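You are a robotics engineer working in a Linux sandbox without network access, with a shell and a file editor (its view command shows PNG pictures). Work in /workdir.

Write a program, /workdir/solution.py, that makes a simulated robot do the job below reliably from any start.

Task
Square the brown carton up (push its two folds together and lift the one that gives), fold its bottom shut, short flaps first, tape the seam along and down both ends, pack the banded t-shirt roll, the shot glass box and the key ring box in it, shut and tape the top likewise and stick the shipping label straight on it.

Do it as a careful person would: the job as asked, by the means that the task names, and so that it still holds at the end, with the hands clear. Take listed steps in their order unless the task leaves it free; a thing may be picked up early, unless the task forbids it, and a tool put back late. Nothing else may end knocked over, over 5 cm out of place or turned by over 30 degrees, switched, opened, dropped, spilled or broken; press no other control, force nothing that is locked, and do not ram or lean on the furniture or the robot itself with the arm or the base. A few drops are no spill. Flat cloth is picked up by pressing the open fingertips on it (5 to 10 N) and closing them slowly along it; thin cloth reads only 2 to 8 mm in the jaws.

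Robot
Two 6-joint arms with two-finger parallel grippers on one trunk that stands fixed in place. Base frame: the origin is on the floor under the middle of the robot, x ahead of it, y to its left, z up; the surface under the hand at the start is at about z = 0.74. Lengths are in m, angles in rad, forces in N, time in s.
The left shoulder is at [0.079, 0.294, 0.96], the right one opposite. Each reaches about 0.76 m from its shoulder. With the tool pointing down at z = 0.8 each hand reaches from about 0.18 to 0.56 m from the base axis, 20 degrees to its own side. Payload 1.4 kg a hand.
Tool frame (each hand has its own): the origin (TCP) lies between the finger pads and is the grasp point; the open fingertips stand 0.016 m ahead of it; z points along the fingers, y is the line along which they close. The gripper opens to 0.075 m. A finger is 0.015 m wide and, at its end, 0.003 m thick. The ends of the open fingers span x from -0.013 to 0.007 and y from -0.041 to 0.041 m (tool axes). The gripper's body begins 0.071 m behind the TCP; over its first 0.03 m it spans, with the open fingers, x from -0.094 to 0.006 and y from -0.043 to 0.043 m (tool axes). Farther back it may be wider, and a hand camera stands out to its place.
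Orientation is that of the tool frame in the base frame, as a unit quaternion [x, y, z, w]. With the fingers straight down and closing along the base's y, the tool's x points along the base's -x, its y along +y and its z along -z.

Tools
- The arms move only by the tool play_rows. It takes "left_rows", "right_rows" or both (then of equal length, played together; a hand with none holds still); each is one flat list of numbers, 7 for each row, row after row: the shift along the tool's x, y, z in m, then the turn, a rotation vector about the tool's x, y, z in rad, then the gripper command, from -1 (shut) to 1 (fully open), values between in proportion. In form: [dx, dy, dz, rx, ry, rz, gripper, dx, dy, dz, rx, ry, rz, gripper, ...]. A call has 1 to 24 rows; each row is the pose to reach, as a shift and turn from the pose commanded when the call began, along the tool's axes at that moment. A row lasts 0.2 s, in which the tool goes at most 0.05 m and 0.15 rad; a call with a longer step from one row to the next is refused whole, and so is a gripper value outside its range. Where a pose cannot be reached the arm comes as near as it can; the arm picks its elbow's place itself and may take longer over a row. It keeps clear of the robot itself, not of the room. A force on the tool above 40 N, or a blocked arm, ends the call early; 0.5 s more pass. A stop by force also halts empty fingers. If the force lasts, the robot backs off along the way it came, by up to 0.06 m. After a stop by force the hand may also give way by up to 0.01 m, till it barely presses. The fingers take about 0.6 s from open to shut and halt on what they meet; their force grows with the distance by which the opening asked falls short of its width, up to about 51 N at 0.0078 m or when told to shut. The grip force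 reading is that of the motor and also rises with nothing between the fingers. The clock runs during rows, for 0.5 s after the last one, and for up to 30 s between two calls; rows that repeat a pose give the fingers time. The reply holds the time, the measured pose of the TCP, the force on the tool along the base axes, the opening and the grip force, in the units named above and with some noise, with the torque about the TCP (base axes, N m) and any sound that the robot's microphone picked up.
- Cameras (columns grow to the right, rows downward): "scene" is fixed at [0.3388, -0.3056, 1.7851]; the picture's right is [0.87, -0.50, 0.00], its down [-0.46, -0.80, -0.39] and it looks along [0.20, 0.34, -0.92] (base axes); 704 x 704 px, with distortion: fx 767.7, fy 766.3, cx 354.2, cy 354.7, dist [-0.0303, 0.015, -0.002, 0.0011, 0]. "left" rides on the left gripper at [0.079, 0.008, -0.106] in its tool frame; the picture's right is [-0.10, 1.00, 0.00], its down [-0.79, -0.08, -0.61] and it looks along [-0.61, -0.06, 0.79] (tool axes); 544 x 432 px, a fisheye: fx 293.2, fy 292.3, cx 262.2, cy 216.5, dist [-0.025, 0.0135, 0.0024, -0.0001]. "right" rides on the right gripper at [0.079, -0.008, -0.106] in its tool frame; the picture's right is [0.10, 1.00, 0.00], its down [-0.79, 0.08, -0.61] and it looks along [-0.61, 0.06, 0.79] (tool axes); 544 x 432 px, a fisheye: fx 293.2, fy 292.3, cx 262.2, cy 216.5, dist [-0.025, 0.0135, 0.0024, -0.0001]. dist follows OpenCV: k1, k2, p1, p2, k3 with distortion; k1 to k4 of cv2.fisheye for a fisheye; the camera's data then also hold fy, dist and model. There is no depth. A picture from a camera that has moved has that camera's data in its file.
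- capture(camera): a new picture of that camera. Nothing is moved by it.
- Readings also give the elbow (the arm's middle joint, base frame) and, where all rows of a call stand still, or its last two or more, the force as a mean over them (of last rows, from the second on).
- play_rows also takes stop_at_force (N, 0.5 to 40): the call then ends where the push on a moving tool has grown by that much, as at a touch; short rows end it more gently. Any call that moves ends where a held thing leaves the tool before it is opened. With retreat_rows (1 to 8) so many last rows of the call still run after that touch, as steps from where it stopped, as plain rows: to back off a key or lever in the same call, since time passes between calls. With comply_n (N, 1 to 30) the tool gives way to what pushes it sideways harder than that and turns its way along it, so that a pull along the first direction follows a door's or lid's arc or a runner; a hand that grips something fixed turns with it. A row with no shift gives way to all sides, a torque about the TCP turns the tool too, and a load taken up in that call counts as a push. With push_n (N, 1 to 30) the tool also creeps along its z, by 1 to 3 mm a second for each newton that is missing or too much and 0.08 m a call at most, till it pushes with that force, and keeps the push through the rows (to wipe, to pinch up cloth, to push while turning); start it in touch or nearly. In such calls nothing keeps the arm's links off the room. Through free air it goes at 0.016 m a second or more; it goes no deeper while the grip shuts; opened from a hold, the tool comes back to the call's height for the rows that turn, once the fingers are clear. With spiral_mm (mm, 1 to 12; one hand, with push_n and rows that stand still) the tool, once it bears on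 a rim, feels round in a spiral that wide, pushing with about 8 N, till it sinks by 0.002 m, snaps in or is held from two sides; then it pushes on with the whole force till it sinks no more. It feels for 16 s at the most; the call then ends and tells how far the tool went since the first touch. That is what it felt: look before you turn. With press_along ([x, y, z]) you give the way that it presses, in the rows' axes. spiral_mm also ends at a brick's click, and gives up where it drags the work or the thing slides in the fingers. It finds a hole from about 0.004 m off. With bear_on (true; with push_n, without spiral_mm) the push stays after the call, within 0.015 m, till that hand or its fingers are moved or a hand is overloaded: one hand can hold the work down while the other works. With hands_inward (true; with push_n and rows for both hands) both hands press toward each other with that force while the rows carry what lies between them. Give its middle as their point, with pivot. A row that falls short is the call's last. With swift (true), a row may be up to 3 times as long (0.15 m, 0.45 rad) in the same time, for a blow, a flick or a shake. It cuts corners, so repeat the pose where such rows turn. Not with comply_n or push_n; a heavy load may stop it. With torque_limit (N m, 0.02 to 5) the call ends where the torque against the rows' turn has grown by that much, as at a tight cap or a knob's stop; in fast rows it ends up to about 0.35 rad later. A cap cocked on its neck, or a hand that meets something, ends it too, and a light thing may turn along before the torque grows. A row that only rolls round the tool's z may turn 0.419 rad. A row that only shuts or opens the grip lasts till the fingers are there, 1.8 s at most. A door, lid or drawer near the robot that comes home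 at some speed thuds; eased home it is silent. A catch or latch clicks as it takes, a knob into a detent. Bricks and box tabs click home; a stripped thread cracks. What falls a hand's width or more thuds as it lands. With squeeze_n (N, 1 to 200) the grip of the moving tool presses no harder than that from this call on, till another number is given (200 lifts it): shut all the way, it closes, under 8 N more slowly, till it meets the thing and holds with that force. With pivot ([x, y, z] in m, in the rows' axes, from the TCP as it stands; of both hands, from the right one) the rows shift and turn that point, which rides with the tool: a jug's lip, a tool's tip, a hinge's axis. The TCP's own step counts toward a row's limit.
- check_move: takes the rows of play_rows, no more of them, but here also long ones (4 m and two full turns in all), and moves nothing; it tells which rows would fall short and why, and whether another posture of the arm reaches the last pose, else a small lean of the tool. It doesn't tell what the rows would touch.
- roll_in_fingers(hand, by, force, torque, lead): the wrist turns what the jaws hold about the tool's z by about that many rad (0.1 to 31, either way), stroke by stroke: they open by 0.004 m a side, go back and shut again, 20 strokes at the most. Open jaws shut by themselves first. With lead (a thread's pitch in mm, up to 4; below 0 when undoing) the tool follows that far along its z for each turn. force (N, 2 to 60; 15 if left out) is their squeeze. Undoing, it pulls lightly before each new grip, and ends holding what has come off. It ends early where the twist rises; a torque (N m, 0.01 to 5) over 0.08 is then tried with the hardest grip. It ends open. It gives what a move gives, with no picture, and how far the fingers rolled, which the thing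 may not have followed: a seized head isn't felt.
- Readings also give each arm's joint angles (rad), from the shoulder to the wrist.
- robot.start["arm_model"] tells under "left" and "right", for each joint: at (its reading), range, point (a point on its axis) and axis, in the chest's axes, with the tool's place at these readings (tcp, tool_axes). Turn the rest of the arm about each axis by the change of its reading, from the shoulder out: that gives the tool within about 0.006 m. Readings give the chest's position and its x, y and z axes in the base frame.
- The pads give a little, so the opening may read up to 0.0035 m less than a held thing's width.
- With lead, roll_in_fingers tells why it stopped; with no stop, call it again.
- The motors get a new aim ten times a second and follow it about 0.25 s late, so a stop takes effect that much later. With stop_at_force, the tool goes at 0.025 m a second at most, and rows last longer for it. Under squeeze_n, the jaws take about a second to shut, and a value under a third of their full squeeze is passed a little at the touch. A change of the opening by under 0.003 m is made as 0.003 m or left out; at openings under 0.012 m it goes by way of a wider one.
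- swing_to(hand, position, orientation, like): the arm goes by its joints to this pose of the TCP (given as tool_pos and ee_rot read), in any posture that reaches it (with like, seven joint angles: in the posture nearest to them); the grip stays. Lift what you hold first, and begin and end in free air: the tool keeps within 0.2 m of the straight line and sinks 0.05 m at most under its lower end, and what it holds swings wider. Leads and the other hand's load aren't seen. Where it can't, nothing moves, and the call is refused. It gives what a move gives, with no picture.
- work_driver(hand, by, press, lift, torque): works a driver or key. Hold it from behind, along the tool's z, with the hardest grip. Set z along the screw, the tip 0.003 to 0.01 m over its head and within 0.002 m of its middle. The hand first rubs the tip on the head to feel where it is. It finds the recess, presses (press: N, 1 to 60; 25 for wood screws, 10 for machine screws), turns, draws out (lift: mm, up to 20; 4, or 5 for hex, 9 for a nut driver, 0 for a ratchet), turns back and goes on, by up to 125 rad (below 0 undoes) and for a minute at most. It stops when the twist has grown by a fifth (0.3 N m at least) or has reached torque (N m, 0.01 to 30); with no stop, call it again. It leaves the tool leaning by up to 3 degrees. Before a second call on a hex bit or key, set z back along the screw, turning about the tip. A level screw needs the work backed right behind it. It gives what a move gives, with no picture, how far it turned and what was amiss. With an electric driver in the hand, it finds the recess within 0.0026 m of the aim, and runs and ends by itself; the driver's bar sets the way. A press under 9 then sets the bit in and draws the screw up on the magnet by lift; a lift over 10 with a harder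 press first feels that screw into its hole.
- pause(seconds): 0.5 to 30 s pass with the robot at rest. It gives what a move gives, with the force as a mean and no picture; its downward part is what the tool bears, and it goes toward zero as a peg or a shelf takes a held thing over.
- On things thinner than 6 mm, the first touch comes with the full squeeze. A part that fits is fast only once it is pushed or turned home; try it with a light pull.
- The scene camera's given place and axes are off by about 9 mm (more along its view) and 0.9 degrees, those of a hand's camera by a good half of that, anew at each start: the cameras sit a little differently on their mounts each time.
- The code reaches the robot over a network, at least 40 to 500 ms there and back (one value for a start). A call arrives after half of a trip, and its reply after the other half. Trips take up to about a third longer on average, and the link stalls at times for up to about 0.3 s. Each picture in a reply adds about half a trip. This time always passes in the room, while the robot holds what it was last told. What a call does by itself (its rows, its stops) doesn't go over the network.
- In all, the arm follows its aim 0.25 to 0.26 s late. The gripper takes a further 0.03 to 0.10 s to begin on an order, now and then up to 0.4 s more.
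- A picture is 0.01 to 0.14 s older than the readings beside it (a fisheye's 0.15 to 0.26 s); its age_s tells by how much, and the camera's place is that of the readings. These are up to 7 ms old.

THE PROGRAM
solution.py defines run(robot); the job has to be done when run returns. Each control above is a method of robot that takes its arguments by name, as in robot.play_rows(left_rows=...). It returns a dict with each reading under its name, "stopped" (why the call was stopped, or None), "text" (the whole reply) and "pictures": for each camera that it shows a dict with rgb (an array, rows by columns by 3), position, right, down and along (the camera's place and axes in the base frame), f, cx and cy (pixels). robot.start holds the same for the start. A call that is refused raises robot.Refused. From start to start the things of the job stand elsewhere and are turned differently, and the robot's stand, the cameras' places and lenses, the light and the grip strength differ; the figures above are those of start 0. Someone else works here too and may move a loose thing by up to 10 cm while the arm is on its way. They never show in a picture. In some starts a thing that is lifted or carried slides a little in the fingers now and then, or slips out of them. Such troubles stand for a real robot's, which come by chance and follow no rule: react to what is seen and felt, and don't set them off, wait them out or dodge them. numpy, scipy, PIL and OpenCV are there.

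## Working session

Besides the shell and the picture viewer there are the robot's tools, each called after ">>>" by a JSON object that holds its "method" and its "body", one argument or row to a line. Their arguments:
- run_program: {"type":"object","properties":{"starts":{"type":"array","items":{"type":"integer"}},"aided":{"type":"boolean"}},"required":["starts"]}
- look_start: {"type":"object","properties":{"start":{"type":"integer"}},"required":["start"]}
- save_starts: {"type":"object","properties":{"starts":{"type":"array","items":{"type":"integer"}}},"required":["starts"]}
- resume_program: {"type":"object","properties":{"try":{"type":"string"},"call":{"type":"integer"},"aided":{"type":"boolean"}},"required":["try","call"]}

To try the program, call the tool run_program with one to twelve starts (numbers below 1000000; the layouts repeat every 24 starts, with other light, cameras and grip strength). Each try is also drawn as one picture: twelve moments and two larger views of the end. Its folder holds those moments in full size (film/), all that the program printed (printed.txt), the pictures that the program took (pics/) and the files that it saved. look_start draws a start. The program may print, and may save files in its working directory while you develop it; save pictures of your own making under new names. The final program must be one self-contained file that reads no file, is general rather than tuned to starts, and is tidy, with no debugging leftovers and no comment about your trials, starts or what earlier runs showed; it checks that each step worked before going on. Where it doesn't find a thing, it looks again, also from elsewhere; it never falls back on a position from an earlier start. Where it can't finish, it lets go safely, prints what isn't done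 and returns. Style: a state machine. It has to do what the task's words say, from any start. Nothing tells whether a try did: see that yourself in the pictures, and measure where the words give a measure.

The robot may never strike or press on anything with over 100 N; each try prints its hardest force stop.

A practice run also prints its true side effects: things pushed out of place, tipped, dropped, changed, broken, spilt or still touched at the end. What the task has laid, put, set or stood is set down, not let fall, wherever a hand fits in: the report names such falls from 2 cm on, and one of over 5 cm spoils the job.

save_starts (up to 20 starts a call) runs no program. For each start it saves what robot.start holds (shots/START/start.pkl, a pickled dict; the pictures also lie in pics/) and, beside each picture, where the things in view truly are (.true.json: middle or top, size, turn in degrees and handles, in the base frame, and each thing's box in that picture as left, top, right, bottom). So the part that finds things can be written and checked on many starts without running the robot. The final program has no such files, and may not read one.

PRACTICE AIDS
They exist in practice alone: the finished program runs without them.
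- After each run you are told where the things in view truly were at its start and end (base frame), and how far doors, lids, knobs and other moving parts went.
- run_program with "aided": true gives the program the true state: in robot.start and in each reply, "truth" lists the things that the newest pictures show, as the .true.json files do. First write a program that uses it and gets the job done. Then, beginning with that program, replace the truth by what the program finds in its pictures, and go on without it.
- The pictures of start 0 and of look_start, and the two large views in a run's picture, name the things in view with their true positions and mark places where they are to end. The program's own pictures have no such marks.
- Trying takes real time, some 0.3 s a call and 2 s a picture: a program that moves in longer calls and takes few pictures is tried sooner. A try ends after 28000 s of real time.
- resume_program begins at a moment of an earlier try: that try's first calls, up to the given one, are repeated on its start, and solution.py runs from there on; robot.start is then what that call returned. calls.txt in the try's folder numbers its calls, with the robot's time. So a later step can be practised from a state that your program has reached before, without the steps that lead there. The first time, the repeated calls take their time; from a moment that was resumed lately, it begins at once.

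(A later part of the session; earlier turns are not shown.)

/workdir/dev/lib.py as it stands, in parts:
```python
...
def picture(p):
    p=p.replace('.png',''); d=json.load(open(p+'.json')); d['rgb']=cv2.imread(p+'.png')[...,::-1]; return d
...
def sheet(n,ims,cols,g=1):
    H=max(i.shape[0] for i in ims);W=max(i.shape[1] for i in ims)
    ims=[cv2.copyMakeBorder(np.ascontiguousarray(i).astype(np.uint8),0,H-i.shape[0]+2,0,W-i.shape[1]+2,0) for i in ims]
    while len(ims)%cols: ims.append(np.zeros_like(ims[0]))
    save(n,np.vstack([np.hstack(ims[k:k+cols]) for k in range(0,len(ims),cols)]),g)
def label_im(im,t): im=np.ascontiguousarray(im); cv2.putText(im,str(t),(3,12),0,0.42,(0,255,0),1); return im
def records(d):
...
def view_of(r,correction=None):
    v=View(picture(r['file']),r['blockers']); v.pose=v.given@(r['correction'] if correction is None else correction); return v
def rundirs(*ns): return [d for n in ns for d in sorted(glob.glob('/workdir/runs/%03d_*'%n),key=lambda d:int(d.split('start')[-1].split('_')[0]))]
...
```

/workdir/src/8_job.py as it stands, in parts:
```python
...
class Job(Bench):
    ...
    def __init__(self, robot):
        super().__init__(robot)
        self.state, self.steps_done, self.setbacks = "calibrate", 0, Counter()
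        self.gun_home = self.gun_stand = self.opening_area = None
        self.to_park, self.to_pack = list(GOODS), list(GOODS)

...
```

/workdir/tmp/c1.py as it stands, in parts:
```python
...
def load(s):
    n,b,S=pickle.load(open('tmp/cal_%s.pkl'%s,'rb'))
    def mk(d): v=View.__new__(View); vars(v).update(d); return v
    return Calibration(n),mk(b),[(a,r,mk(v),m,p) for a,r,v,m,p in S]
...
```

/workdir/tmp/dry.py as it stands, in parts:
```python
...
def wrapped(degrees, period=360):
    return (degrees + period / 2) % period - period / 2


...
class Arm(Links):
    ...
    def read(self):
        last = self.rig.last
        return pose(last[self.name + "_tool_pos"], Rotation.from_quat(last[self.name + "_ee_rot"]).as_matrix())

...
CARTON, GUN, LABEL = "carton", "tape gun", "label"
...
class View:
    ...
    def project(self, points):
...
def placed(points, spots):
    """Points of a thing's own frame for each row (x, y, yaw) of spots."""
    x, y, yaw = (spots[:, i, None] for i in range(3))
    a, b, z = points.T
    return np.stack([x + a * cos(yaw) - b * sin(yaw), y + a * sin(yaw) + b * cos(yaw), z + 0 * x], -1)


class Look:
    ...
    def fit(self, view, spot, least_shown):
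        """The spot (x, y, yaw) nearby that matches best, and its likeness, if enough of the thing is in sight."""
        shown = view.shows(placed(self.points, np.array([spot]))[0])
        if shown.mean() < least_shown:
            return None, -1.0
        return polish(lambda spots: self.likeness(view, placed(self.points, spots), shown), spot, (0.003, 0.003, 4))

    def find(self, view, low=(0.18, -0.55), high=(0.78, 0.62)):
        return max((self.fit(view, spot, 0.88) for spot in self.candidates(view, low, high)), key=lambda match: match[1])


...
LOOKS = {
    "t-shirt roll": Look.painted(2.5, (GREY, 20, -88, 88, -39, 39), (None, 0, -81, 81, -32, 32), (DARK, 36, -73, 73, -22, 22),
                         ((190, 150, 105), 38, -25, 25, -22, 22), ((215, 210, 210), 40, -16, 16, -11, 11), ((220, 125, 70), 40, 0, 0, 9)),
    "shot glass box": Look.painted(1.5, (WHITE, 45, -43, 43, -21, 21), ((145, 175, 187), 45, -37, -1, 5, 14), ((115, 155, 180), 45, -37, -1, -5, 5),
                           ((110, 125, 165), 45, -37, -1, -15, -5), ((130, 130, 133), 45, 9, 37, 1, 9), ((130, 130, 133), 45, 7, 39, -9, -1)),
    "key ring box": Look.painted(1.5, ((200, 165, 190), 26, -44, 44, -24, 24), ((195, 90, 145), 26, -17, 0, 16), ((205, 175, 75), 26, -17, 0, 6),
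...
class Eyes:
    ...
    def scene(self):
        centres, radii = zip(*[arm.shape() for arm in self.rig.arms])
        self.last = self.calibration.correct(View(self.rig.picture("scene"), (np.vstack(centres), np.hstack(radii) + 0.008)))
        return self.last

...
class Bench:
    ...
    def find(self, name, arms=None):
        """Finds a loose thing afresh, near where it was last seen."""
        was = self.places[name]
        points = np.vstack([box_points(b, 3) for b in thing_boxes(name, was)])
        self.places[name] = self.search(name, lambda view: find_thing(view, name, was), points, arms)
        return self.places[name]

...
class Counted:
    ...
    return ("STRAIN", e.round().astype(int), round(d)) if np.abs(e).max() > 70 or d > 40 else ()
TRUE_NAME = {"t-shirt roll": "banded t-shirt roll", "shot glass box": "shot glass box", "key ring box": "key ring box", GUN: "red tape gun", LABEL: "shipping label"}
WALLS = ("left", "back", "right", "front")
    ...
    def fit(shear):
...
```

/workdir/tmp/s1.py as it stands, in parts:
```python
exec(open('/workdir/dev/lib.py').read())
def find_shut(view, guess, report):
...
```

```bash
cd /workdir; grep -v ">> " runs/103_start2/log.txt | sed -n '/== fold_short/,$p' | cut -c1-220 | head -50; echo; ls runs/103_start23/pics | head -50; grep -n "left find_thing" runs/103_start23/log.txt | head -5
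```

```text
== fold_short #180 t=350
fold left 0 (np.float64(0.0), -10, -1)
  #189 scene find_carton c [0.359 0.07  0.865] yaw 68.9 up 1.00 shear 8 flaps [15. -2.  1. -2.] | off [-1.2 -1.2 -1.2] -0.1 shear 0 flaps [-7. -1.  1. -1.] (6.0s)
fold left 2 (np.float64(-0.03), 10, 1)
  #198 scene find_carton c [0.363 0.07  0.865] yaw 67.5 up 1.00 shear 6 flaps [15. -1. 23. -3.] | off [-2.  -0.6 -1.2] -0.1 shear -0 flaps [-7.  0.  1. -1.] (2.8s)
fold right 3 (np.float64(0.0), 40, 1)
  #206 scene find_carton c [0.371 0.065 0.865] yaw 72.5 up 1.00 shear 10 flaps [15. -2. 23. -1.] | off [-0.5 -1.5 -1.2] -0.2 shear -0 flaps [-7. -1.  1.  1.] (5.7s)
  check swept #210 c [0.374 0.069 0.866] yaw 72.2 up 1.00 shear 3 flaps [97. -2. 95. -2.] 
  #214 scene find_carton c [0.372 0.069 0.865] yaw 72.5 up 1.00 shear 3 flaps [53. -2. 51. -2.] | off [-1.  -0.2 -1.1] -0.2 shear -0 flaps [ 3. -1. -2. -1.] (2.6s)
  #215 scene find_carton c [0.372 0.069 0.865] yaw 72.5 up 1.00 shear 3 flaps [53. -2. 51. -2.] | off [-0.9 -0.2 -1.1] -0.3 shear -0 flaps [ 3. -1. -0. -0.] (2.5s)
== latch #215 t=435
  check skid #218 c [0.37  0.061 0.866] yaw 71.7 up 1.00 shear 3 flaps [100.  -2.  90.  -2.] 
  check bent #223 c [0.37  0.062 0.871] yaw 74.3 up 1.00 shear 3 flaps [103.  61.  90. -17.] 
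  check finger #227 c [0.38  0.067 0.869] yaw 73.0 up 1.00 shear 1 flaps [ 88.  64.  88. -12.] 
  check pressed #231 c [0.399 0.06  0.866] yaw 76.6 up 1.00 shear 1 flaps [89. 70. 88. -4.] 
  #235 scene find_carton c [0.435 0.043 0.865] yaw 93.4 up 1.00 shear 1 flaps [90. 41. 86. -8.] | off [-4.6  0.3 -1. ] -0.2 shear -0 flaps [ 2.  6. -0. -6.] (1.3s)
  #236 scene find_carton c [0.435 0.043 0.865] yaw 93.4 up 1.00 shear 1 flaps [90. 41. 86. -8.] | off [-4.3  0.3 -1. ] -0.2 shear -0 flaps [ 2.  6. -0.  0.] (1.3s)
== shut_long #236 t=479
  #237 scene find_thing tape gun [0.519 0.273 0.769] yaw 69.5 (0.4s)
  #238 scene find_carton c [0.435 0.043 0.865] yaw 93.4 up 1.00 shear 1 flaps [89. 41. 86. -8.] | off [-4.3  0.3 -1. ] -0.2 shear -0 flaps [ 2.  6. -0. -0.] (1.3s)
** TROUBLE shut_long #238 the right hand cannot reach the flap ['shut_long:1960', 'fold:1864']
== close #244 t=492
  #245 scene find_carton c [0.435 0.043 0.865] yaw 93.5 up 1.00 shear 1 flaps [90. 41. 86. -8.] | off [-4.4  0.3 -1. ] -0.1 shear -0 flaps [ 2.  6.  3. -4.] (1.3s)
  #246 scene find_carton c [0.435 0.043 0.865] yaw 93.5 up 1.00 shear 1 flaps [90. 41. 86. -8.] | off [-4.4  0.3 -1. ] -0.1 shear -0 flaps [ 2.  6.  3. -4.] (1.3s)
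== shut_long #246 t=492
  #247 scene find_thing tape gun [0.519 0.273 0.769] yaw 69.5 (0.4s)
  #248 scene find_carton c [0.435 0.043 0.865] yaw 93.5 up 1.00 shear 1 flaps [90. 41. 86. -8.] | off [-4.4  0.3 -1. ] -0.1 shear -0 flaps [ 2.  6.  3. -4.] (1.3s)
** TROUBLE shut_long #248 the right hand cannot reach the flap ['shut_long:1960', 'fold:1864']
== close #253 t=503
  #254 scene find_carton c [0.435 0.043 0.865] yaw 93.4 up 1.00 shear 1 flaps [89. 41. 86. -8.] | off [-4.4  0.2 -1. ] -0.1 shear -0 flaps [ 2.  6.  3. -4.] (1.3s)
  #255 scene find_carton c [0.435 0.043 0.865] yaw 93.4 up 1.00 shear 1 flaps [89. 41. 86. -8.] | off [-4.4  0.3 -1. ] -0.2 shear -0 flaps [ 2.  6.  3. -4.] (1.2s)
== shut_long #255 t=503
  #256 scene find_thing tape gun [0.519 0.273 0.769] yaw 69.5 (0.4s)
  #257 scene find_carton c [0.435 0.043 0.865] yaw 93.4 up 1.00 shear 1 flaps [89. 41. 86. -8.] | off [-4.3  0.3 -1. ] -0.2 shear -0 flaps [ 2.  6.  3. -4.] (1.3s)
** TROUBLE shut_long #257 the right hand cannot reach the flap ['shut_long:1960', 'fold:1864']
== close #261 t=514
  #262 scene find_carton c [0.435 0.043 0.865] yaw 93.4 up 1.00 shear 1 flaps [89. 41. 86. -8.] | off [-4.4  0.3 -1. ] -0.1 shear -0 flaps [ 2.  6.  3. -4.] (1.3s)
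  #263 scene find_carton c [0.435 0.043 0.865] yaw 93.4 up 1.00 shear 1 flaps [89. 41. 86. -8.] | off [-4.3  0.2 -1. ] -0.2 shear -0 flaps [ 2.  6.  3. -4.] (1.4s)
== shut_long #263 t=514
  #264 scene find_thing tape gun [0.519 0.273 0.769] yaw 69.5 (0.4s)
  #265 scene find_carton c [0.435 0.043 0.865] yaw 93.4 up 1.00 shear 1 flaps [89. 41. 86. -8.] | off [-4.3  0.3 -1. ] -0.2 shear -0 flaps [ 2.  6.  3. -4.] (1.3s)
** TROUBLE shut_long #265 the right hand cannot reach the flap ['shut_long:1960', 'fold:1864']
== END shut_long #269 t=524

000_left.json
000_left.png
000_right.json
000_right.png
000_scene.json
000_scene.png
004_scene.json
004_scene.png
008_left.json
008_left.png
012_left.json
012_left.png
015_left.json
015_left.png
019_left.json
019_left.png
023_left.json
023_left.png
026_left.json
026_left.png
030_left.json
030_left.png
033_left.json
033_left.png
039_right.json
039_right.png
042_right.json
042_right.png
046_right.json
046_right.png
050_right.json
050_right.png
054_right.json
054_right.png
057_right.json
057_right.png
061_right.json
061_right.png
064_right.json
064_right.png
067_scene.json
067_scene.png
068_scene.json
068_scene.png
069_scene.json
069_scene.png
072_scene.json
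072_scene.png
074_left.json
074_left.png
17:  #61 left find_thing tape gun None (0.3s)
18:  #63 left find_thing tape gun None (0.3s)
19:  #65 left find_thing tape gun None (0.4s)
20:  #67 left find_thing tape gun None (0.3s)
21:  #69 left find_thing tape gun None (0.4s)
```

```bash
cd /workdir; cat > tmp/g23.py <<'E'
exec(open('/workdir/dev/lib.py').read())
R=[r for r in records('/workdir/runs/103_start23') if r['kind']=='find_thing' and r['args'][0]==GUN]
ims=[]
for r in R[:8]:
    v=view_of(r); t=r['T'].get('red tape gun'); print(r['n'],r['camera'],t and (t['handles'],t['yaw'],t['centre']), LOOKS[GUN].find(v))
    ims.append(label_im(cv2.resize(v.rgb,None,fx=0.6,fy=0.6),r['n']))
sheet('a',ims,4,0.8)
E
python3 tmp/g23.py
```

```text
3 scene None (array([ 0.576,  0.388, -5.   ]), 0.7113970518112183)
55 scene None (array([  0.571,   0.365, 354.25 ]), 0.7204638123512268)
56 scene None (array([  0.571,   0.365, 354.25 ]), 0.7218402624130249)
59 scene None (array([  0.571,   0.365, 354.5  ]), 0.7208097577095032)
61 left ([[0.573, 0.383, 0.769]], -12.0, [0.668, 0.381, 0.769]) (None, -1.0)
63 left ([[0.573, 0.383, 0.769]], -12.0, [0.668, 0.381, 0.769]) (None, -1.0)
65 left None (array([0.314, 0.077, 3.25 ]), 0.37479427456855774)
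67 left ([[0.573, 0.383, 0.769]], -12.0, [0.668, 0.381, 0.769]) (None, -1.0)
```

View /workdir/tmp/a.png

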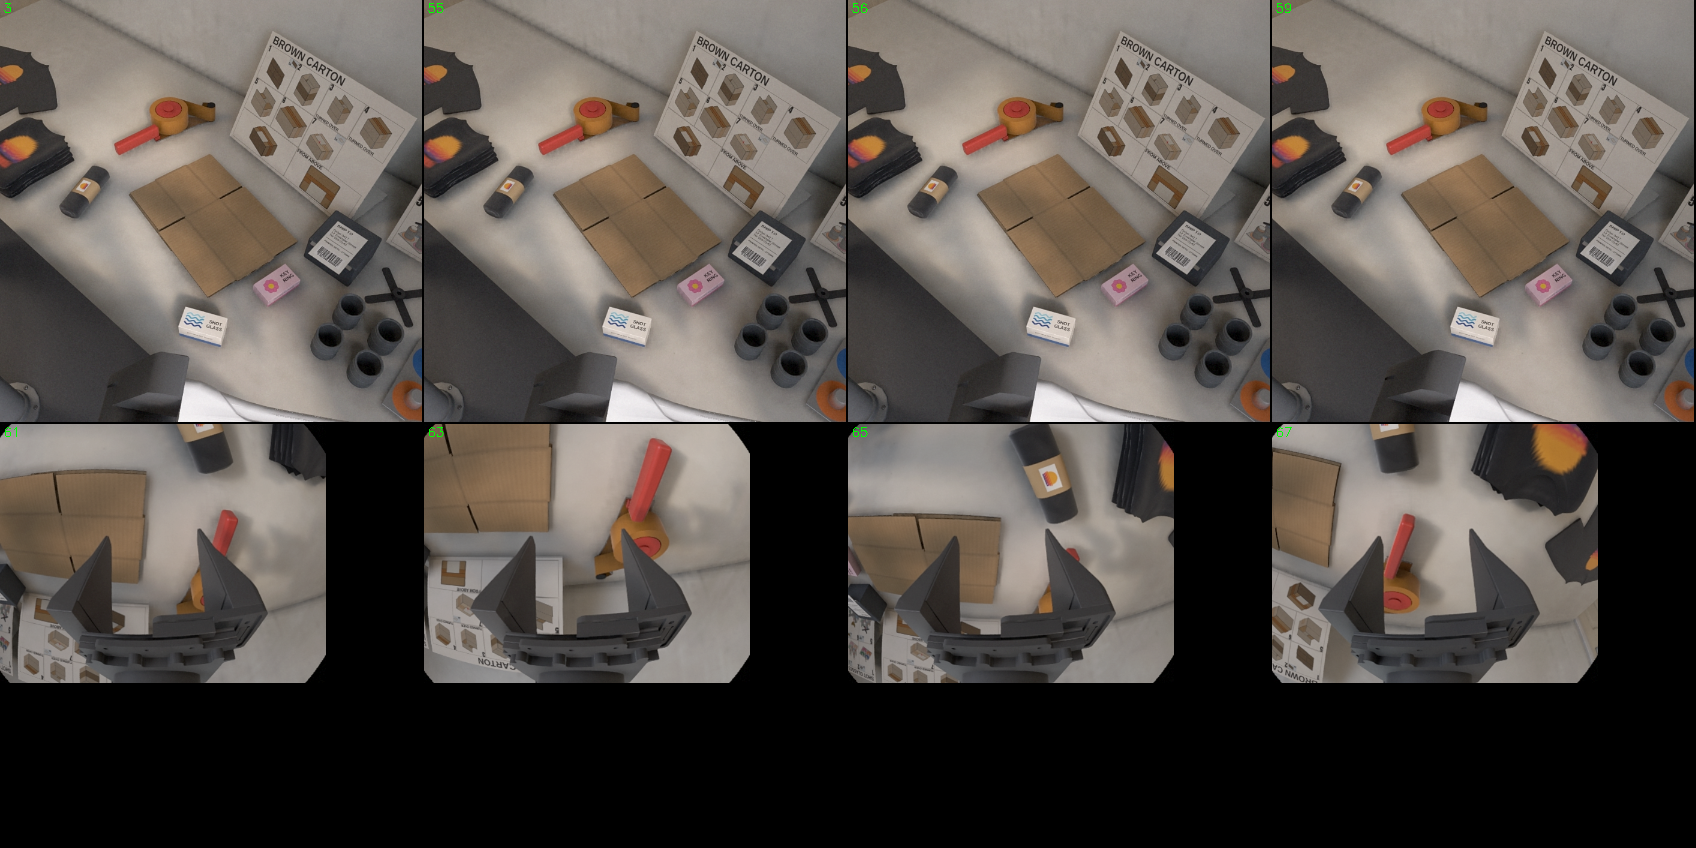

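```bash
cd /workdir; ls shots | wc -l; cat > tmp/g23.py <<'E'
exec(open('/workdir/dev/lib.py').read())
ims=[]
for d in rundirs(87,103):
    R=[r for r in records(d) if r['kind']=='find_thing' and r['args'][0]==GUN and r['camera']=='scene' and r['state']=='survey']
    H=[r['T'].get('red tape gun') for r in records(d) if r['state'] in('calibrate','survey') and r['T'].get('red tape gun')]
    r=R[0]; v=view_of(r); sp,l=LOOKS[GUN].find(v)
    t=H[0] if H else None
    if t:
        ts=np.array([*t['handles'][0][:2],t['yaw']]); s2,l2=LOOKS[GUN].fit(v,ts,0.5)
        print(d[-11:], 'true',ts,'l %.2f'%l,'err',((sp-ts)*[1000,1000,1]+[0,0,180])%[1e9,1e9,360]-[0,0,180] if 0 else np.round([1000*(sp[0]-ts[0]),1000*(sp[1]-ts[1]),wrapped(sp[2]-ts[2])],1),'| from truth l %.2f'%l2,np.round((s2-ts)*[1000,1000,1],1))
    else: print(d[-11:],'l %.2f'%l,sp)
    if d.endswith(('103_start23','103_start18','103_start5')):
      for s in (sp,ts):
        P=v.project(placed(LOOKS[GUN].points,np.array([s]))[0]); c=v.project(placed(np.array([[0.09,0,0.78]]),np.array([ts]))[0])[0].astype(int)
        im=cv2.resize(v.rgb,None,fx=3,fy=3,interpolation=cv2.INTER_CUBIC)
        for p in P[::3]: cv2.circle(im,tuple((3*p+1).astype(int)),0,(0,255,255),-1)
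        ims.append(im[3*(c[1]-70):3*(c[1]+70),3*(c[0]-110):3*(c[0]+110)])
sheet('a',ims,2,0.8)
E
python3 tmp/g23.py
```

```text
32
/087_start1 true [ 0.591  0.389 -4.   ] l 0.95 err [-0.2 -1.1  0. ] | from truth l 0.95 [-0.2 -1.1  0. ]
/087_start2 true [0.582 0.29  8.   ] l 0.97 err [1.1 1.1 0.5] | from truth l 0.97 [1.1 1.1 0.5]
/087_start4 true [  0.615   0.383 -11.   ] l 0.96 err [-1.5 -0.   0. ] | from truth l 0.96 [-1.5  0.   0. ]
/087_start6 true [ 0.581  0.375 12.   ] l 0.97 err [-1.1 -1.2  0.5] | from truth l 0.97 [-0.9 -1.1  0.5]
087_start10 true [ 0.589  0.236 -3.   ] l 0.96 err [ 1.4 -2.1  0.2] | from truth l 0.96 [ 1.3 -2.1  0.2]
087_start11 true [ 0.559  0.304 -8.   ] l 0.96 err [ 0.5 -1.3  0.2] | from truth l 0.96 [ 0.6 -1.3  0.2]
087_start12 true [ 0.616  0.209 -1.   ] l 0.96 err [ 0.5  0.7 -0.8] | from truth l 0.96 [ 0.4  0.8 -0.8]
087_start13 true [ 0.606  0.368 -4.   ] l 0.94 err [ 0.  -0.6 -0.5] | from truth l 0.94 [ 0.  -0.6 -0.5]
087_start17 true [ 0.597  0.245 -1.   ] l 0.97 err [ 1.7 -1.1  0. ] | from truth l 0.97 [ 1.7 -1.1  0. ]
087_start22 true [ 0.512  0.342 -4.   ] l 0.96 err [-1.4  0.5  0.8] | from truth l 0.96 [-1.5  0.6  0.8]
087_start24 true [ 0.609  0.339 -6.   ] l 0.96 err [-2.8 -1.2 -0.2] | from truth l 0.96 [-2.8 -1.1 -0.2]
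087_start27 true [0.635 0.242 7.   ] l 0.95 err [-2.7  1.3 -0.5] | from truth l 0.95 [-2.8  1.3 -0.5]
/103_start1 true [ 0.591  0.389 -4.   ] l 0.95 err [ 0.  -0.9  0. ] | from truth l 0.95 [ 0.  -0.9  0. ]
/103_start2 true [0.582 0.29  8.   ] l 0.97 err [1.5 0.6 0.5] | from truth l 0.97 [1.5 0.6 0.5]
/103_start5 true [0.525 0.362 1.   ] l 0.93 err [ 0.9 -0.6 -0.8] | from truth l 0.93 [ 0.9 -0.6 -0.8]
/103_start7 true [0.465 0.237 4.   ] l 0.96 err [ 1.1 -0.8 -0.5] | from truth l 0.96 [ 1.1 -0.8 -0.5]
103_start14 true [0.629 0.33  5.   ] l 0.95 err [ 0.2 -0.8  0.2] | from truth l 0.95 [ 0.4 -0.7  0.2]
103_start15 true [ 0.573  0.27  -5.   ] l 0.94 err [-1.7  1.1 -0.2] | from truth l 0.94 [-1.7  1.1 -0.2]
103_start16 true [ 0.569  0.314 -4.   ] l 0.96 err [ 0.1 -0.   0.2] | from truth l 0.96 [ 0.  -0.2  0.2]
103_start18 true [ 0.6    0.316 19.   ] l 0.96 err [ 1.7 -0.9  0. ] | from truth l 0.96 [ 1.9 -0.8  0. ]
103_start19 true [ 0.597  0.302 -1.   ] l 0.95 err [-0.2 -1.9  0.8] | from truth l 0.95 [-0.2 -1.9  0.8]
103_start20 true [ 0.536  0.282 -4.   ] l 0.96 err [-0.7 -1.2  0. ] | from truth l 0.96 [-0.7 -1.1  0. ]
103_start21 true [0.56 0.31 5.  ] l 0.96 err [-2.  -1.3  0.8] | from truth l 0.96 [-1.9 -1.1  0.8]
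103_start23 true [  0.573   0.383 -12.   ] l 0.72 err [ -2.1 -17.8   6.2] | from truth l 0.85 [-1.1  1.9 -1.5]
```

View /workdir/tmp/a.png

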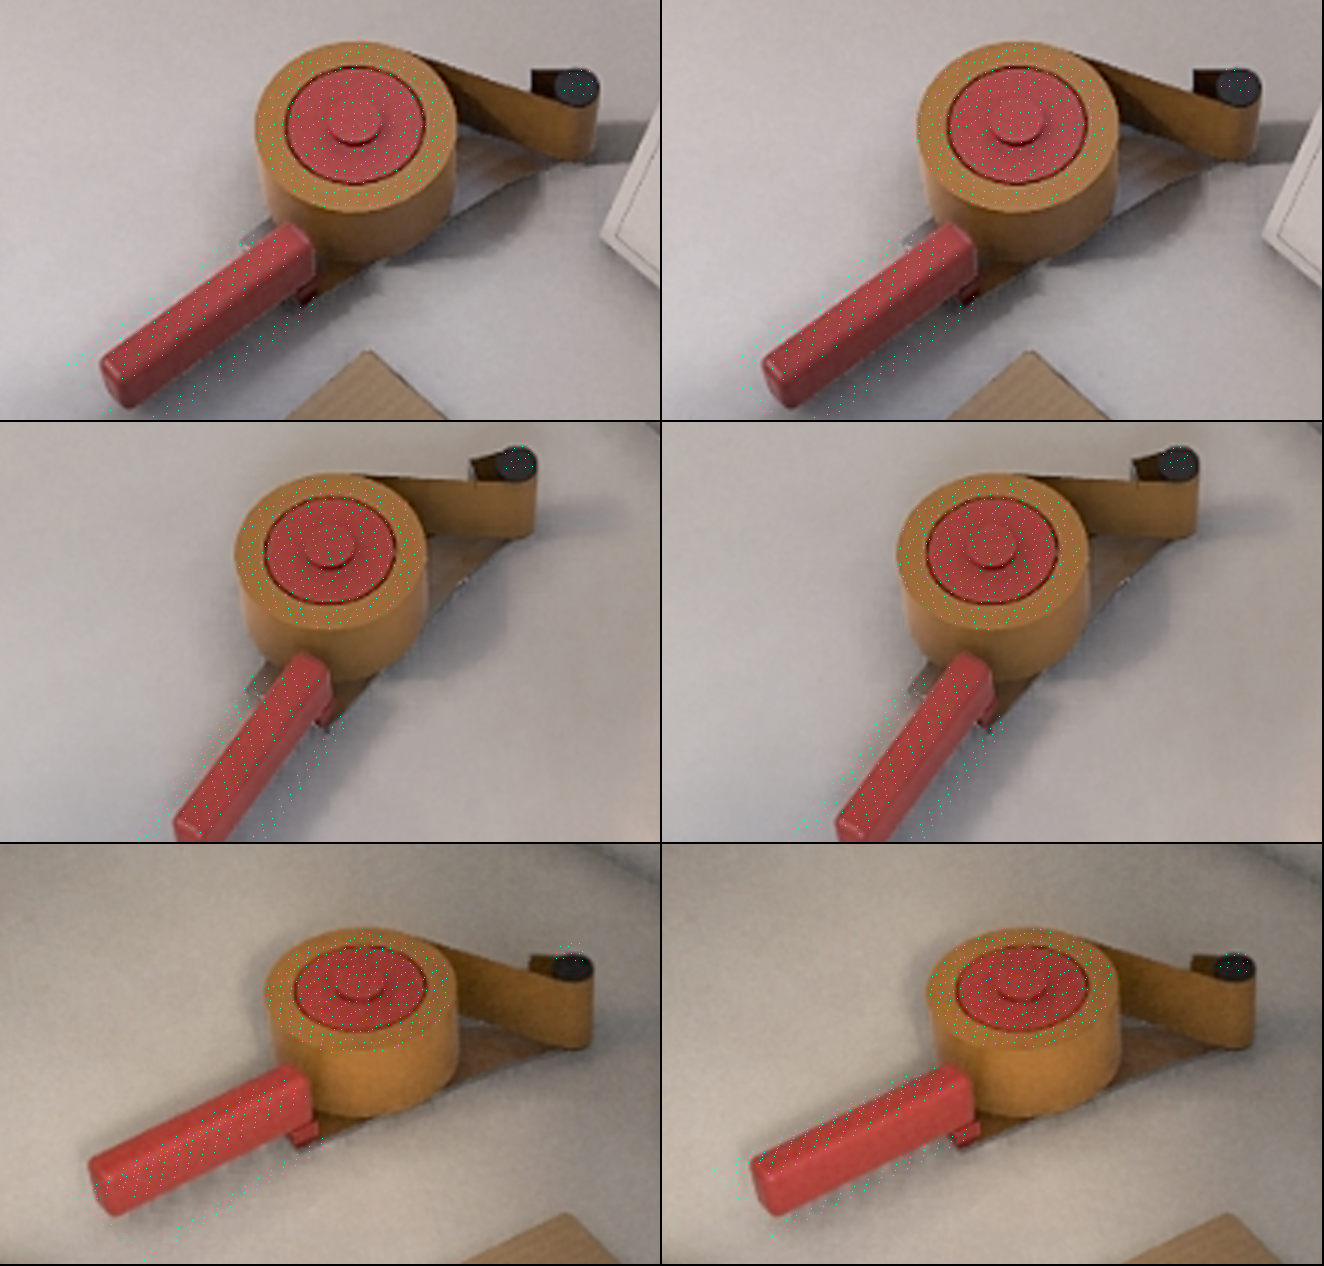

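```bash
cd /workdir; cat > tmp/cams.py <<'E'
exec(open('/workdir/dev/lib.py').read())
seen={}
for f in glob.glob('/workdir/shots/*/pics/*scene.json')+glob.glob('/workdir/runs/*/pics/000_scene.json')+glob.glob('/workdir/runs/10[3]*/pics/004_scene.json'):
    if 'true' in f: continue
    s=int(f.split('/')[-3].split('start')[-1].split('_')[0]); d=json.load(open(f)); seen[s]=d
for s in sorted(seen):
    d=seen[s]; p=np.array(d['position']); v=p-[0.42,0.03,0.8]
    print(s,p,'zenith %.0f az %.0f dist %.2f f %.0f'%(np.degrees(np.arccos(v[2]/np.linalg.norm(v))),np.degrees(np.arctan2(v[1],v[0])),np.linalg.norm(v),d['f']))
E
python3 tmp/cams.py; cat src/4_camera.py src/3_things.py
```

```text
0 [ 0.339 -0.306  1.785] zenith 19 az -104 dist 1.04 f 768
1 [ 0.371 -0.219  1.821] zenith 14 az -101 dist 1.05 f 791
2 [ 0.323 -0.101  1.861] zenith 9 az -126 dist 1.07 f 794
3 [ 0.365 -0.095  1.857] zenith 7 az -114 dist 1.07 f 772
4 [0.388 0.317 1.77 ] zenith 17 az 96 dist 1.01 f 684
5 [ 0.258 -0.171  1.735] zenith 15 az -129 dist 0.97 f 699
6 [ 0.341 -0.091  1.827] zenith 8 az -123 dist 1.04 f 742
7 [ 0.091 -0.207  1.981] zenith 19 az -144 dist 1.25 f 906
8 [ 0.188 -0.183  1.784] zenith 18 az -137 dist 1.03 f 672
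9 [ 0.232 -0.053  1.739] zenith 12 az -156 dist 0.96 f 682
10 [ 0.176 -0.329  2.075] zenith 19 az -124 dist 1.35 f 887
11 [ 0.303 -0.106  1.803] zenith 10 az -131 dist 1.02 f 709
12 [0.34  0.177 1.764] zenith 10 az 119 dist 0.98 f 641
13 [ 0.209 -0.256  1.739] zenith 21 az -126 dist 1.00 f 704
14 [ 0.303 -0.228  1.782] zenith 16 az -114 dist 1.02 f 647
15 [0.272 0.647 1.334] zenith 50 az 103 dist 0.83 f 742
16 [ 0.344 -0.21   1.796] zenith 14 az -108 dist 1.03 f 738
17 [ 0.365 -0.042  1.823] zenith 5 az -127 dist 1.03 f 727
18 [ 0.273 -0.274  1.787] zenith 19 az -116 dist 1.04 f 706
19 [ 0.13  -0.129  1.744] zenith 19 az -151 dist 1.00 f 736
20 [ 0.32  -0.107  1.782] zenith 10 az -126 dist 1.00 f 649
21 [0.182 0.    1.81 ] zenith 13 az -173 dist 1.04 f 639
22 [ 0.327 -0.074  1.746] zenith 8 az -132 dist 0.96 f 713
23 [ 0.014 -0.354  1.63 ] zenith 34 az -137 dist 1.00 f 749
24 [ 0.3   -0.216  1.798] zenith 15 az -116 dist 1.03 f 795
27 [0.304 0.169 1.742] zenith 11 az 130 dist 0.96 f 623
28 [ 0.377 -0.148  1.819] zenith 10 az -104 dist 1.04 f 707
31 [ 0.253 -0.123  1.669] zenith 15 az -138 dist 0.90 f 844
34 [ 0.35  -0.405  1.753] zenith 25 az -99 dist 1.05 f 602
36 [ 0.353 -0.27   1.78 ] zenith 17 az -103 dist 1.03 f 673
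38 [ 0.325 -0.176  1.814] zenith 13 az -115 dist 1.04 f 660
39 [0.336 0.144 1.754] zenith 8 az 126 dist 0.96 f 697
47 [0.328 0.264 1.78 ] zenith 14 az 111 dist 1.01 f 700
62 [ 0.331 -0.247  1.782] zenith 16 az -108 dist 1.02 f 644
63 [ 0.247 -0.242  1.765] zenith 18 az -122 dist 1.02 f 736
71 [ 0.289 -0.014  1.839] zenith 8 az -161 dist 1.05 f 556
# ----------------------------------------------------------------------------------------------------------- cameras

def tones(rgb):
    """Lightness, redness and yellowness, on scales on which the light's strength and colour only add a constant."""
    mix = np.array([[1 / 3, 1 / 3, 1 / 3], [2, -2, 0], [1, 1, -2]], np.float32)
    return np.log(np.asarray(rgb, np.float32) + 10) @ mix.T


class View:
    """A picture with its camera's lens, its pose as given and as corrected, and the balls (centres, radii) in its way."""

    def __init__(self, picture, blockers=None):
        self.rgb = np.ascontiguousarray(picture["rgb"]).astype(np.uint8)
        U, _, Vt = np.linalg.svd(np.column_stack([picture["right"], picture["down"], picture["along"]]).astype(float))
        self.given = self.pose = pose(picture["position"], U @ Vt)
        self.focal = np.array([picture["f"], picture.get("fy", picture["f"])], float)
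        self.centre = np.array([picture["cx"], picture["cy"]], float)
        self.lens = np.array([*picture.get("dist", []), 0, 0, 0, 0, 0], float)[:5]
        self.fisheye = picture.get("model") == "fisheye"
        self.blockers = blockers
        self.tones = cv2.GaussianBlur(tones(self.rgb), (0, 0), 1.0 if self.fisheye else 0.7)
        self.brown = self.tones @ np.float32([0, 0.5, 1])

    @property
    def eye(self):
        return self.pose[:3, 3]

    def project(self, points):
        p, k = (np.asarray(points, float) - self.eye) @ self.pose[:3, :3], self.lens
        if self.fisheye:
            r = np.maximum(np.hypot(p[..., 0], p[..., 1]), 1e-9)
            angle = np.minimum(np.arctan2(r, p[..., 2]), 1.6)
            a2 = angle * angle
            bent = p[..., :2] * (angle * (1 + a2 * (k[0] + a2 * (k[1] + a2 * (k[2] + a2 * k[3])))) / r)[..., None]
        else:
            x, y = (np.clip(p[..., i] / np.maximum(p[..., 2], 1e-3), -1.5, 1.5) for i in (0, 1))
            r2 = x * x + y * y
            radial = 1 + r2 * (k[0] + r2 * (k[1] + r2 * k[4]))
            bent = np.stack([x * radial + 2 * k[2] * x * y + k[3] * (r2 + 2 * x * x),
                             y * radial + k[2] * (r2 + 2 * y * y) + 2 * k[3] * x * y], -1)
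        return bent * self.focal + self.centre

    def sample(self, image, points):
        """The values of a picture-sized image where the points show."""
        pixels = self.project(points).astype(np.float32)
        flat = np.resize(pixels.reshape(-1, 2), (-(-pixels.size // 2048), 1024, 2))
        values = cv2.remap(image, flat, None, cv2.INTER_LINEAR, borderMode=cv2.BORDER_REPLICATE)
        return values.reshape(-1, *image.shape[2:])[:pixels.size // 2].reshape(pixels.shape[:-1] + image.shape[2:])

    def outside(self, points, border=3):
        pixels = self.project(points)
        return ((pixels < border) | (pixels > np.array(self.rgb.shape[1::-1]) - 1 - border)).any(-1)

    def hidden(self, points, balls):
        """Which points lie behind one of the balls."""
        rays = np.asarray(points) - self.eye
        lengths = np.linalg.norm(rays, axis=-1, keepdims=True)
        centres = balls[0] - self.eye
        along = np.clip(rays @ centres.T / lengths, 0, lengths)
        return ((centres ** 2).sum(-1) - 2 * along * (rays @ centres.T) / lengths + along ** 2 < balls[1] ** 2).any(-1)

    def shows(self, points):
        return ~self.outside(points) & ~self.hidden(points, self.blockers)

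    def behind(self, points, shape, margin=0.0):
        """Which points lie in or behind a box."""
        T, half = shape
        start = apply(inv(T), self.eye)
        step = apply(inv(T), points) - start + 1e-12
        a, b = (-half - margin - start) / step, (half + margin - start) / step
        enter, leave = np.minimum(a, b).max(-1), np.maximum(a, b).min(-1)
        return (enter < leave) & (enter < 1) & (leave > 0)


# ------------------------------------------------------------------------------------------------------------ things

HALF_LONG, HALF_WIDE, HALF_HIGH, FLAP, BOARD = 0.1067, 0.0767, 0.053, 0.074, 0.0035
SHORT_FLAPS, LONG_FLAPS = (0, 2), (1, 3)
FLAT_SHEAR = 88.0


@dataclass(frozen=True)
class Carton:
    """The carton. Its frame has x along the seam and z out of the end that is being worked on.

    The sides are numbered from +x round by +y. `flaps` and `under` tell how far the flaps at this end and at the other
    are folded in; `shear` is how far the walls are from square."""
    frame: np.ndarray
    shear: float = 0.0
    flaps: tuple = (0.0, 0.0, 0.0, 0.0)
    under: tuple = (0.0, 0.0, 0.0, 0.0)

    @property
    def standing(self):
        return self.frame[2, 2] > 0.7

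    def hinge(self, k):
        """The frame of a flap's crease: x along it, y inward, z up the wall."""
        across = np.array([sin(self.shear), cos(self.shear), 0.0])
        sign = 1 if k < 2 else -1
        if k in LONG_FLAPS:
            inside, axes = sign * (HALF_WIDE - BOARD / 2) * across + 0.051 * UP, axes_zy(UP, -sign * Y)
        else:
            inside, axes = sign * (HALF_LONG - BOARD / 2) * X + 0.047 * UP, axes_zx(UP, sign * across)
        return self.frame @ pose(inside - BOARD / 2 * axes[:, 1], axes)

    def flap(self, k, angle=None):
        return self.hinge(k) @ pose(axes=rot(X, -(self.flaps[k] if angle is None else angle)))

    def folded(self, k, angle):
        return replace(self, flaps=tuple(float(angle) if i == k else a for i, a in enumerate(self.flaps)))

    def at(self, frame):
        return replace(self, frame=frame)

    def reversed(self):
        """The same carton, with the other end as the one that is being worked on."""
        order = (0, 3, 2, 1)
        return Carton(self.frame @ pose(axes=rot(X, 180)), -self.shear, tuple(self.under[k] for k in order),
                      tuple(self.flaps[k] for k in order))

    def boxes(self, skip=None):
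        """Its shape as obstacles, which may leave one flap out."""
        half = np.array([HALF_LONG + HALF_WIDE * abs(sin(self.shear)), HALF_WIDE * cos(self.shear)]) + 0.003
        shapes = [box(self.frame, [*-half, -HALF_HIGH - FLAP * cos(min(self.under))], [*half, HALF_HIGH])]
        for k in range(4):
            n = 0.105 if k in LONG_FLAPS else 0.074
            if k != skip:
                shapes.append(box(self.flap(k), [-n, -0.002, 0], [n, 0.002, FLAP]))
        return shapes


def lying(x, y, yaw, shear):
    """The carton on a long wall, with the end that is being worked on to the left of the seam's direction."""
    axes = rot(UP, yaw) @ np.column_stack([X, -UP, Y])
    return Carton(pose([x, y, TABLE + BOARD + (HALF_WIDE - BOARD / 2) * cos(shear)], axes), shear)


Good = namedtuple("Good", "size hand grip_height squeeze side lean")
GOODS = {"t-shirt roll": Good((0.15, 0.054, 0.04), "left", 0.026, 15, 0.036, 20),
         "shot glass box": Good((0.088, 0.045, 0.045), "right", 0.032, 15, 0.028, 10),
         "key ring box": Good((0.09, 0.05, 0.026), "right", 0.024, 15, 0.028, 6)}
CARTON, GUN, LABEL = "carton", "tape gun", "label"

# The gun's frame is in the middle of its handle, with x toward the head and z up while it lies on its side.
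GUN_HEIGHT, GUN_WEIGHT, HANDLE_WIDTH, ROLLER_RADIUS = TABLE + 0.029, 3.8, 0.022, 0.0125
ROLLER, ROLL_TOP, GUN_MIDDLE = np.array([[0.234, -0.033, 0.0], [0.127, 0.027, 0.024], [0.115, 0.01, 0.0]])
TAPE_GRIP = pose([0.045, 0, -0.004], axes_zx(-UP, X))
GUN_BALLS = np.array([[-0.045, 0, 0, 0.02], [-0.015, 0, 0, 0.02], [0.015, 0, 0, 0.02], [0.05, 0, 0, 0.02], [0.127, 0.027, 0, 0.058],
                      [0.1, -0.01, -0.018, 0.014], [0.19, -0.015, 0, 0.026], [0.234, -0.033, 0.014, 0.0135],
                      [0.234, -0.033, -0.014, 0.0135]])

# The label's frame is in its middle, with x away from the end that overhangs the feeder.
LABEL_HEIGHT, LABEL_LENGTH, LABEL_WIDTH = TABLE + 0.075, 0.114, 0.076
HEIGHTS = {GUN: GUN_HEIGHT, LABEL: LABEL_HEIGHT}


def thing_boxes(name, T):
    """The shape of a loose thing, or of the label with its feeder, at a pose."""
    if name == GUN:
        return [box(T, [-0.06, -0.012, -0.029], [0.06, 0.012, 0.016]), box(T, [0.06, -0.03, -0.029], [0.185, 0.082, 0.029]),
                box(T, [0.18, -0.047, -0.029], [0.248, 0.02, 0.029])]
    if name == LABEL:
        return [box(T, [-0.033, -0.06, -0.075], [0.085, 0.06, 0]), box(T, [-0.057, -0.038, -0.002], [0, 0.038, 0])]
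    length, width, height = GOODS[name].size
    return [box(T, [-length / 2, -width / 2, 0], [length / 2, width / 2, height])]
```

>>> {"method": "save_starts", "body": {
  "starts": [200,201,202,203,204,205,206,207,208,209,210,211,212,213,214,215,216,217,218,219]
}}

```text
shots/200: start.pkl, pics/000_scene.true.json, pics/000_right.true.json, pics/000_left.true.json
shots/201: start.pkl, pics/000_scene.true.json, pics/000_right.true.json, pics/000_left.true.json
shots/202: start.pkl, pics/000_scene.true.json, pics/000_right.true.json, pics/000_left.true.json
shots/203: start.pkl, pics/000_scene.true.json, pics/000_right.true.json, pics/000_left.true.json
shots/204: start.pkl, pics/000_scene.true.json, pics/000_right.true.json, pics/000_left.true.json
shots/205: start.pkl, pics/000_scene.true.json, pics/000_right.true.json, pics/000_left.true.json
shots/206: start.pkl, pics/000_scene.true.json, pics/000_right.true.json, pics/000_left.true.json
shots/207: start.pkl, pics/000_scene.true.json, pics/000_right.true.json, pics/000_left.true.json
shots/208: start.pkl, pics/000_scene.true.json, pics/000_right.true.json, pics/000_left.true.json
shots/209: start.pkl, pics/000_scene.true.json, pics/000_right.true.json, pics/000_left.true.json
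shots/210: start.pkl, pics/000_scene.true.json, pics/000_right.true.json, pics/000_left.true.json
shots/211: start.pkl, pics/000_scene.true.json, pics/000_right.true.json, pics/000_left.true.json
shots/212: start.pkl, pics/000_scene.true.json, pics/000_right.true.json, pics/000_left.true.json
shots/213: start.pkl, pics/000_scene.true.json, pics/000_right.true.json, pics/000_left.true.json
shots/214: start.pkl, pics/000_scene.true.json, pics/000_right.true.json, pics/000_left.true.json
shots/215: start.pkl, pics/000_scene.true.json, pics/000_right.true.json, pics/000_left.true.json
shots/216: start.pkl, pics/000_scene.true.json, pics/000_right.true.json, pics/000_left.true.json
shots/217: start.pkl, pics/000_scene.true.json, pics/000_right.true.json, pics/000_left.true.json
shots/218: start.pkl, pics/000_scene.true.json, pics/000_right.true.json, pics/000_left.true.json
shots/219: start.pkl, pics/000_scene.true.json, pics/000_right.true.json, pics/000_left.true.json
```

>>> {"method": "save_starts", "body": {
  "starts": [220,221,222,223,224,225,226,227,228,229,230,231,232,233,234,235,236,237,238,239]
}}

```text
shots/220: start.pkl, pics/000_scene.true.json, pics/000_right.true.json, pics/000_left.true.json
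shots/221: start.pkl, pics/000_scene.true.json, pics/000_right.true.json, pics/000_left.true.json
shots/222: start.pkl, pics/000_scene.true.json, pics/000_right.true.json, pics/000_left.true.json
shots/223: start.pkl, pics/000_scene.true.json, pics/000_right.true.json, pics/000_left.true.json
shots/224: start.pkl, pics/000_scene.true.json, pics/000_right.true.json, pics/000_left.true.json
shots/225: start.pkl, pics/000_scene.true.json, pics/000_right.true.json, pics/000_left.true.json
shots/226: start.pkl, pics/000_scene.true.json, pics/000_right.true.json, pics/000_left.true.json
shots/227: start.pkl, pics/000_scene.true.json, pics/000_right.true.json, pics/000_left.true.json
shots/228: start.pkl, pics/000_scene.true.json, pics/000_right.true.json, pics/000_left.true.json
shots/229: start.pkl, pics/000_scene.true.json, pics/000_right.true.json, pics/000_left.true.json
shots/230: start.pkl, pics/000_scene.true.json, pics/000_right.true.json, pics/000_left.true.json
shots/231: start.pkl, pics/000_scene.true.json, pics/000_right.true.json, pics/000_left.true.json
shots/232: start.pkl, pics/000_scene.true.json, pics/000_right.true.json, pics/000_left.true.json
shots/233: start.pkl, pics/000_scene.true.json, pics/000_right.true.json, pics/000_left.true.json
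shots/234: start.pkl, pics/000_scene.true.json, pics/000_right.true.json, pics/000_left.true.json
shots/235: start.pkl, pics/000_scene.true.json, pics/000_right.true.json, pics/000_left.true.json
shots/236: start.pkl, pics/000_scene.true.json, pics/000_right.true.json, pics/000_left.true.json
shots/237: start.pkl, pics/000_scene.true.json, pics/000_right.true.json, pics/000_left.true.json
shots/238: start.pkl, pics/000_scene.true.json, pics/000_right.true.json, pics/000_left.true.json
shots/239: start.pkl, pics/000_scene.true.json, pics/000_right.true.json, pics/000_left.true.json
```

>>> {"method": "save_starts", "body": {
  "starts": [240,241,242,243,244,245,246,247,248,249,250,251,252,253,254,255,256,257,258,259]
}}

```text
shots/240: start.pkl, pics/000_scene.true.json, pics/000_right.true.json, pics/000_left.true.json
shots/241: start.pkl, pics/000_scene.true.json, pics/000_right.true.json, pics/000_left.true.json
shots/242: start.pkl, pics/000_scene.true.json, pics/000_right.true.json, pics/000_left.true.json
shots/243: start.pkl, pics/000_scene.true.json, pics/000_right.true.json, pics/000_left.true.json
shots/244: start.pkl, pics/000_scene.true.json, pics/000_right.true.json, pics/000_left.true.json
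shots/245: start.pkl, pics/000_scene.true.json, pics/000_right.true.json, pics/000_left.true.json
shots/246: start.pkl, pics/000_scene.true.json, pics/000_right.true.json, pics/000_left.true.json
shots/247: start.pkl, pics/000_scene.true.json, pics/000_right.true.json, pics/000_left.true.json
shots/248: start.pkl, pics/000_scene.true.json, pics/000_right.true.json, pics/000_left.true.json
shots/249: start.pkl, pics/000_scene.true.json, pics/000_right.true.json, pics/000_left.true.json
shots/250: start.pkl, pics/000_scene.true.json, pics/000_right.true.json, pics/000_left.true.json
shots/251: start.pkl, pics/000_scene.true.json, pics/000_right.true.json, pics/000_left.true.json
shots/252: start.pkl, pics/000_scene.true.json, pics/000_right.true.json, pics/000_left.true.json
shots/253: start.pkl, pics/000_scene.true.json, pics/000_right.true.json, pics/000_left.true.json
shots/254: start.pkl, pics/000_scene.true.json, pics/000_right.true.json, pics/000_left.true.json
shots/255: start.pkl, pics/000_scene.true.json, pics/000_right.true.json, pics/000_left.true.json
shots/256: start.pkl, pics/000_scene.true.json, pics/000_right.true.json, pics/000_left.true.json
shots/257: start.pkl, pics/000_scene.true.json, pics/000_right.true.json, pics/000_left.true.json
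shots/258: start.pkl, pics/000_scene.true.json, pics/000_right.true.json, pics/000_left.true.json
shots/259: start.pkl, pics/000_scene.true.json, pics/000_right.true.json, pics/000_left.true.json
```

```bash
cd /workdir; cat > tmp/cams.py <<'E'
exec(open('/workdir/dev/lib.py').read())
out=[]
for f in glob.glob('/workdir/shots/*/pics/000_scene.json'):
    s=int(f.split('/')[-3]); d=json.load(open(f)); p=np.array(d['position']); v=p-[0.42,0.03,0.8]
    out.append((round(np.degrees(np.arccos(v[2]/np.linalg.norm(v)))),s,round(np.degrees(np.arctan2(v[1],v[0]))),round(np.linalg.norm(v),2),round(d['f']/np.linalg.norm(v))))
out.sort(); print(len(out)); print([o[0] for o in out]); print(out[-16:]); print('px/m',sorted(o[4] for o in out)[:8]); print('az',sorted(o[2] for o in out))
sheet('a',[label_im(cv2.resize(picture('/workdir/shots/%d/pics/000_scene'%o[1])['rgb'],None,fx=0.55,fy=0.55,interpolation=cv2.INTER_AREA),o[:3]) for o in out[-8:]],4,0.8)
E
python3 tmp/cams.py
```

```text
92
[1, 3, 3, 3, 4, 5, 5, 6, 7, 7, 7, 7, 7, 8, 8, 8, 8, 9, 9, 9, 10, 10, 10, 10, 10, 10, 11, 11, 12, 12, 12, 12, 13, 13, 13, 13, 13, 14, 14, 14, 14, 14, 15, 15, 15, 15, 15, 15, 16, 16, 16, 16, 16, 16, 16, 16, 16, 17, 17, 17, 17, 17, 18, 18, 18, 19, 19, 19, 19, 19, 19, 19, 20, 20, 20, 20, 20, 21, 21, 21, 21, 22, 25, 33, 34, 40, 43, 47, 47, 48, 50, 55]
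[(20, 259, -151, np.float64(1.33), 684), (21, 13, -126, np.float64(1.0), 701), (21, 203, -105, np.float64(1.07), 699), (21, 230, -102, np.float64(1.03), 637), (21, 258, -105, np.float64(1.08), 684), (22, 202, -95, np.float64(1.05), 576), (25, 34, -99, np.float64(1.05), 574), (33, 205, 89, np.float64(0.93), 759), (34, 23, -137, np.float64(1.0), 749), (40, 218, -106, np.float64(1.1), 684), (43, 247, 125, np.float64(2.03), 447), (47, 251, 119, np.float64(0.89), 825), (47, 256, 96, np.float64(0.89), 786), (48, 220, 110, np.float64(1.29), 703), (50, 15, 103, np.float64(0.83), 895), (55, 210, 108, np.float64(0.93), 800)]
px/m [447, 515, 527, 530, 553, 564, 566, 574]
az [-173, -170, -169, -166, -161, -159, -159, -156, -154, -152, -151, -151, -151, -150, -148, -146, -145, -145, -144, -142, -141, -138, -137, -137, -136, -134, -132, -132, -131, -131, -131, -129, -129, -128, -127, -127, -126, -126, -126, -126, -125, -125, -124, -124, -123, -123, -122, -119, -119, -118, -116, -114, -114, -114, -114, -113, -112, -111, -108, -108, -107, -106, -106, -105, -105, -105, -104, -104, -104, -104, -103, -102, -102, -101, -99, -98, -95, 89, 96, 96, 99, 103, 108, 110, 110, 111, 112, 119, 119, 125, 126, 160]
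```

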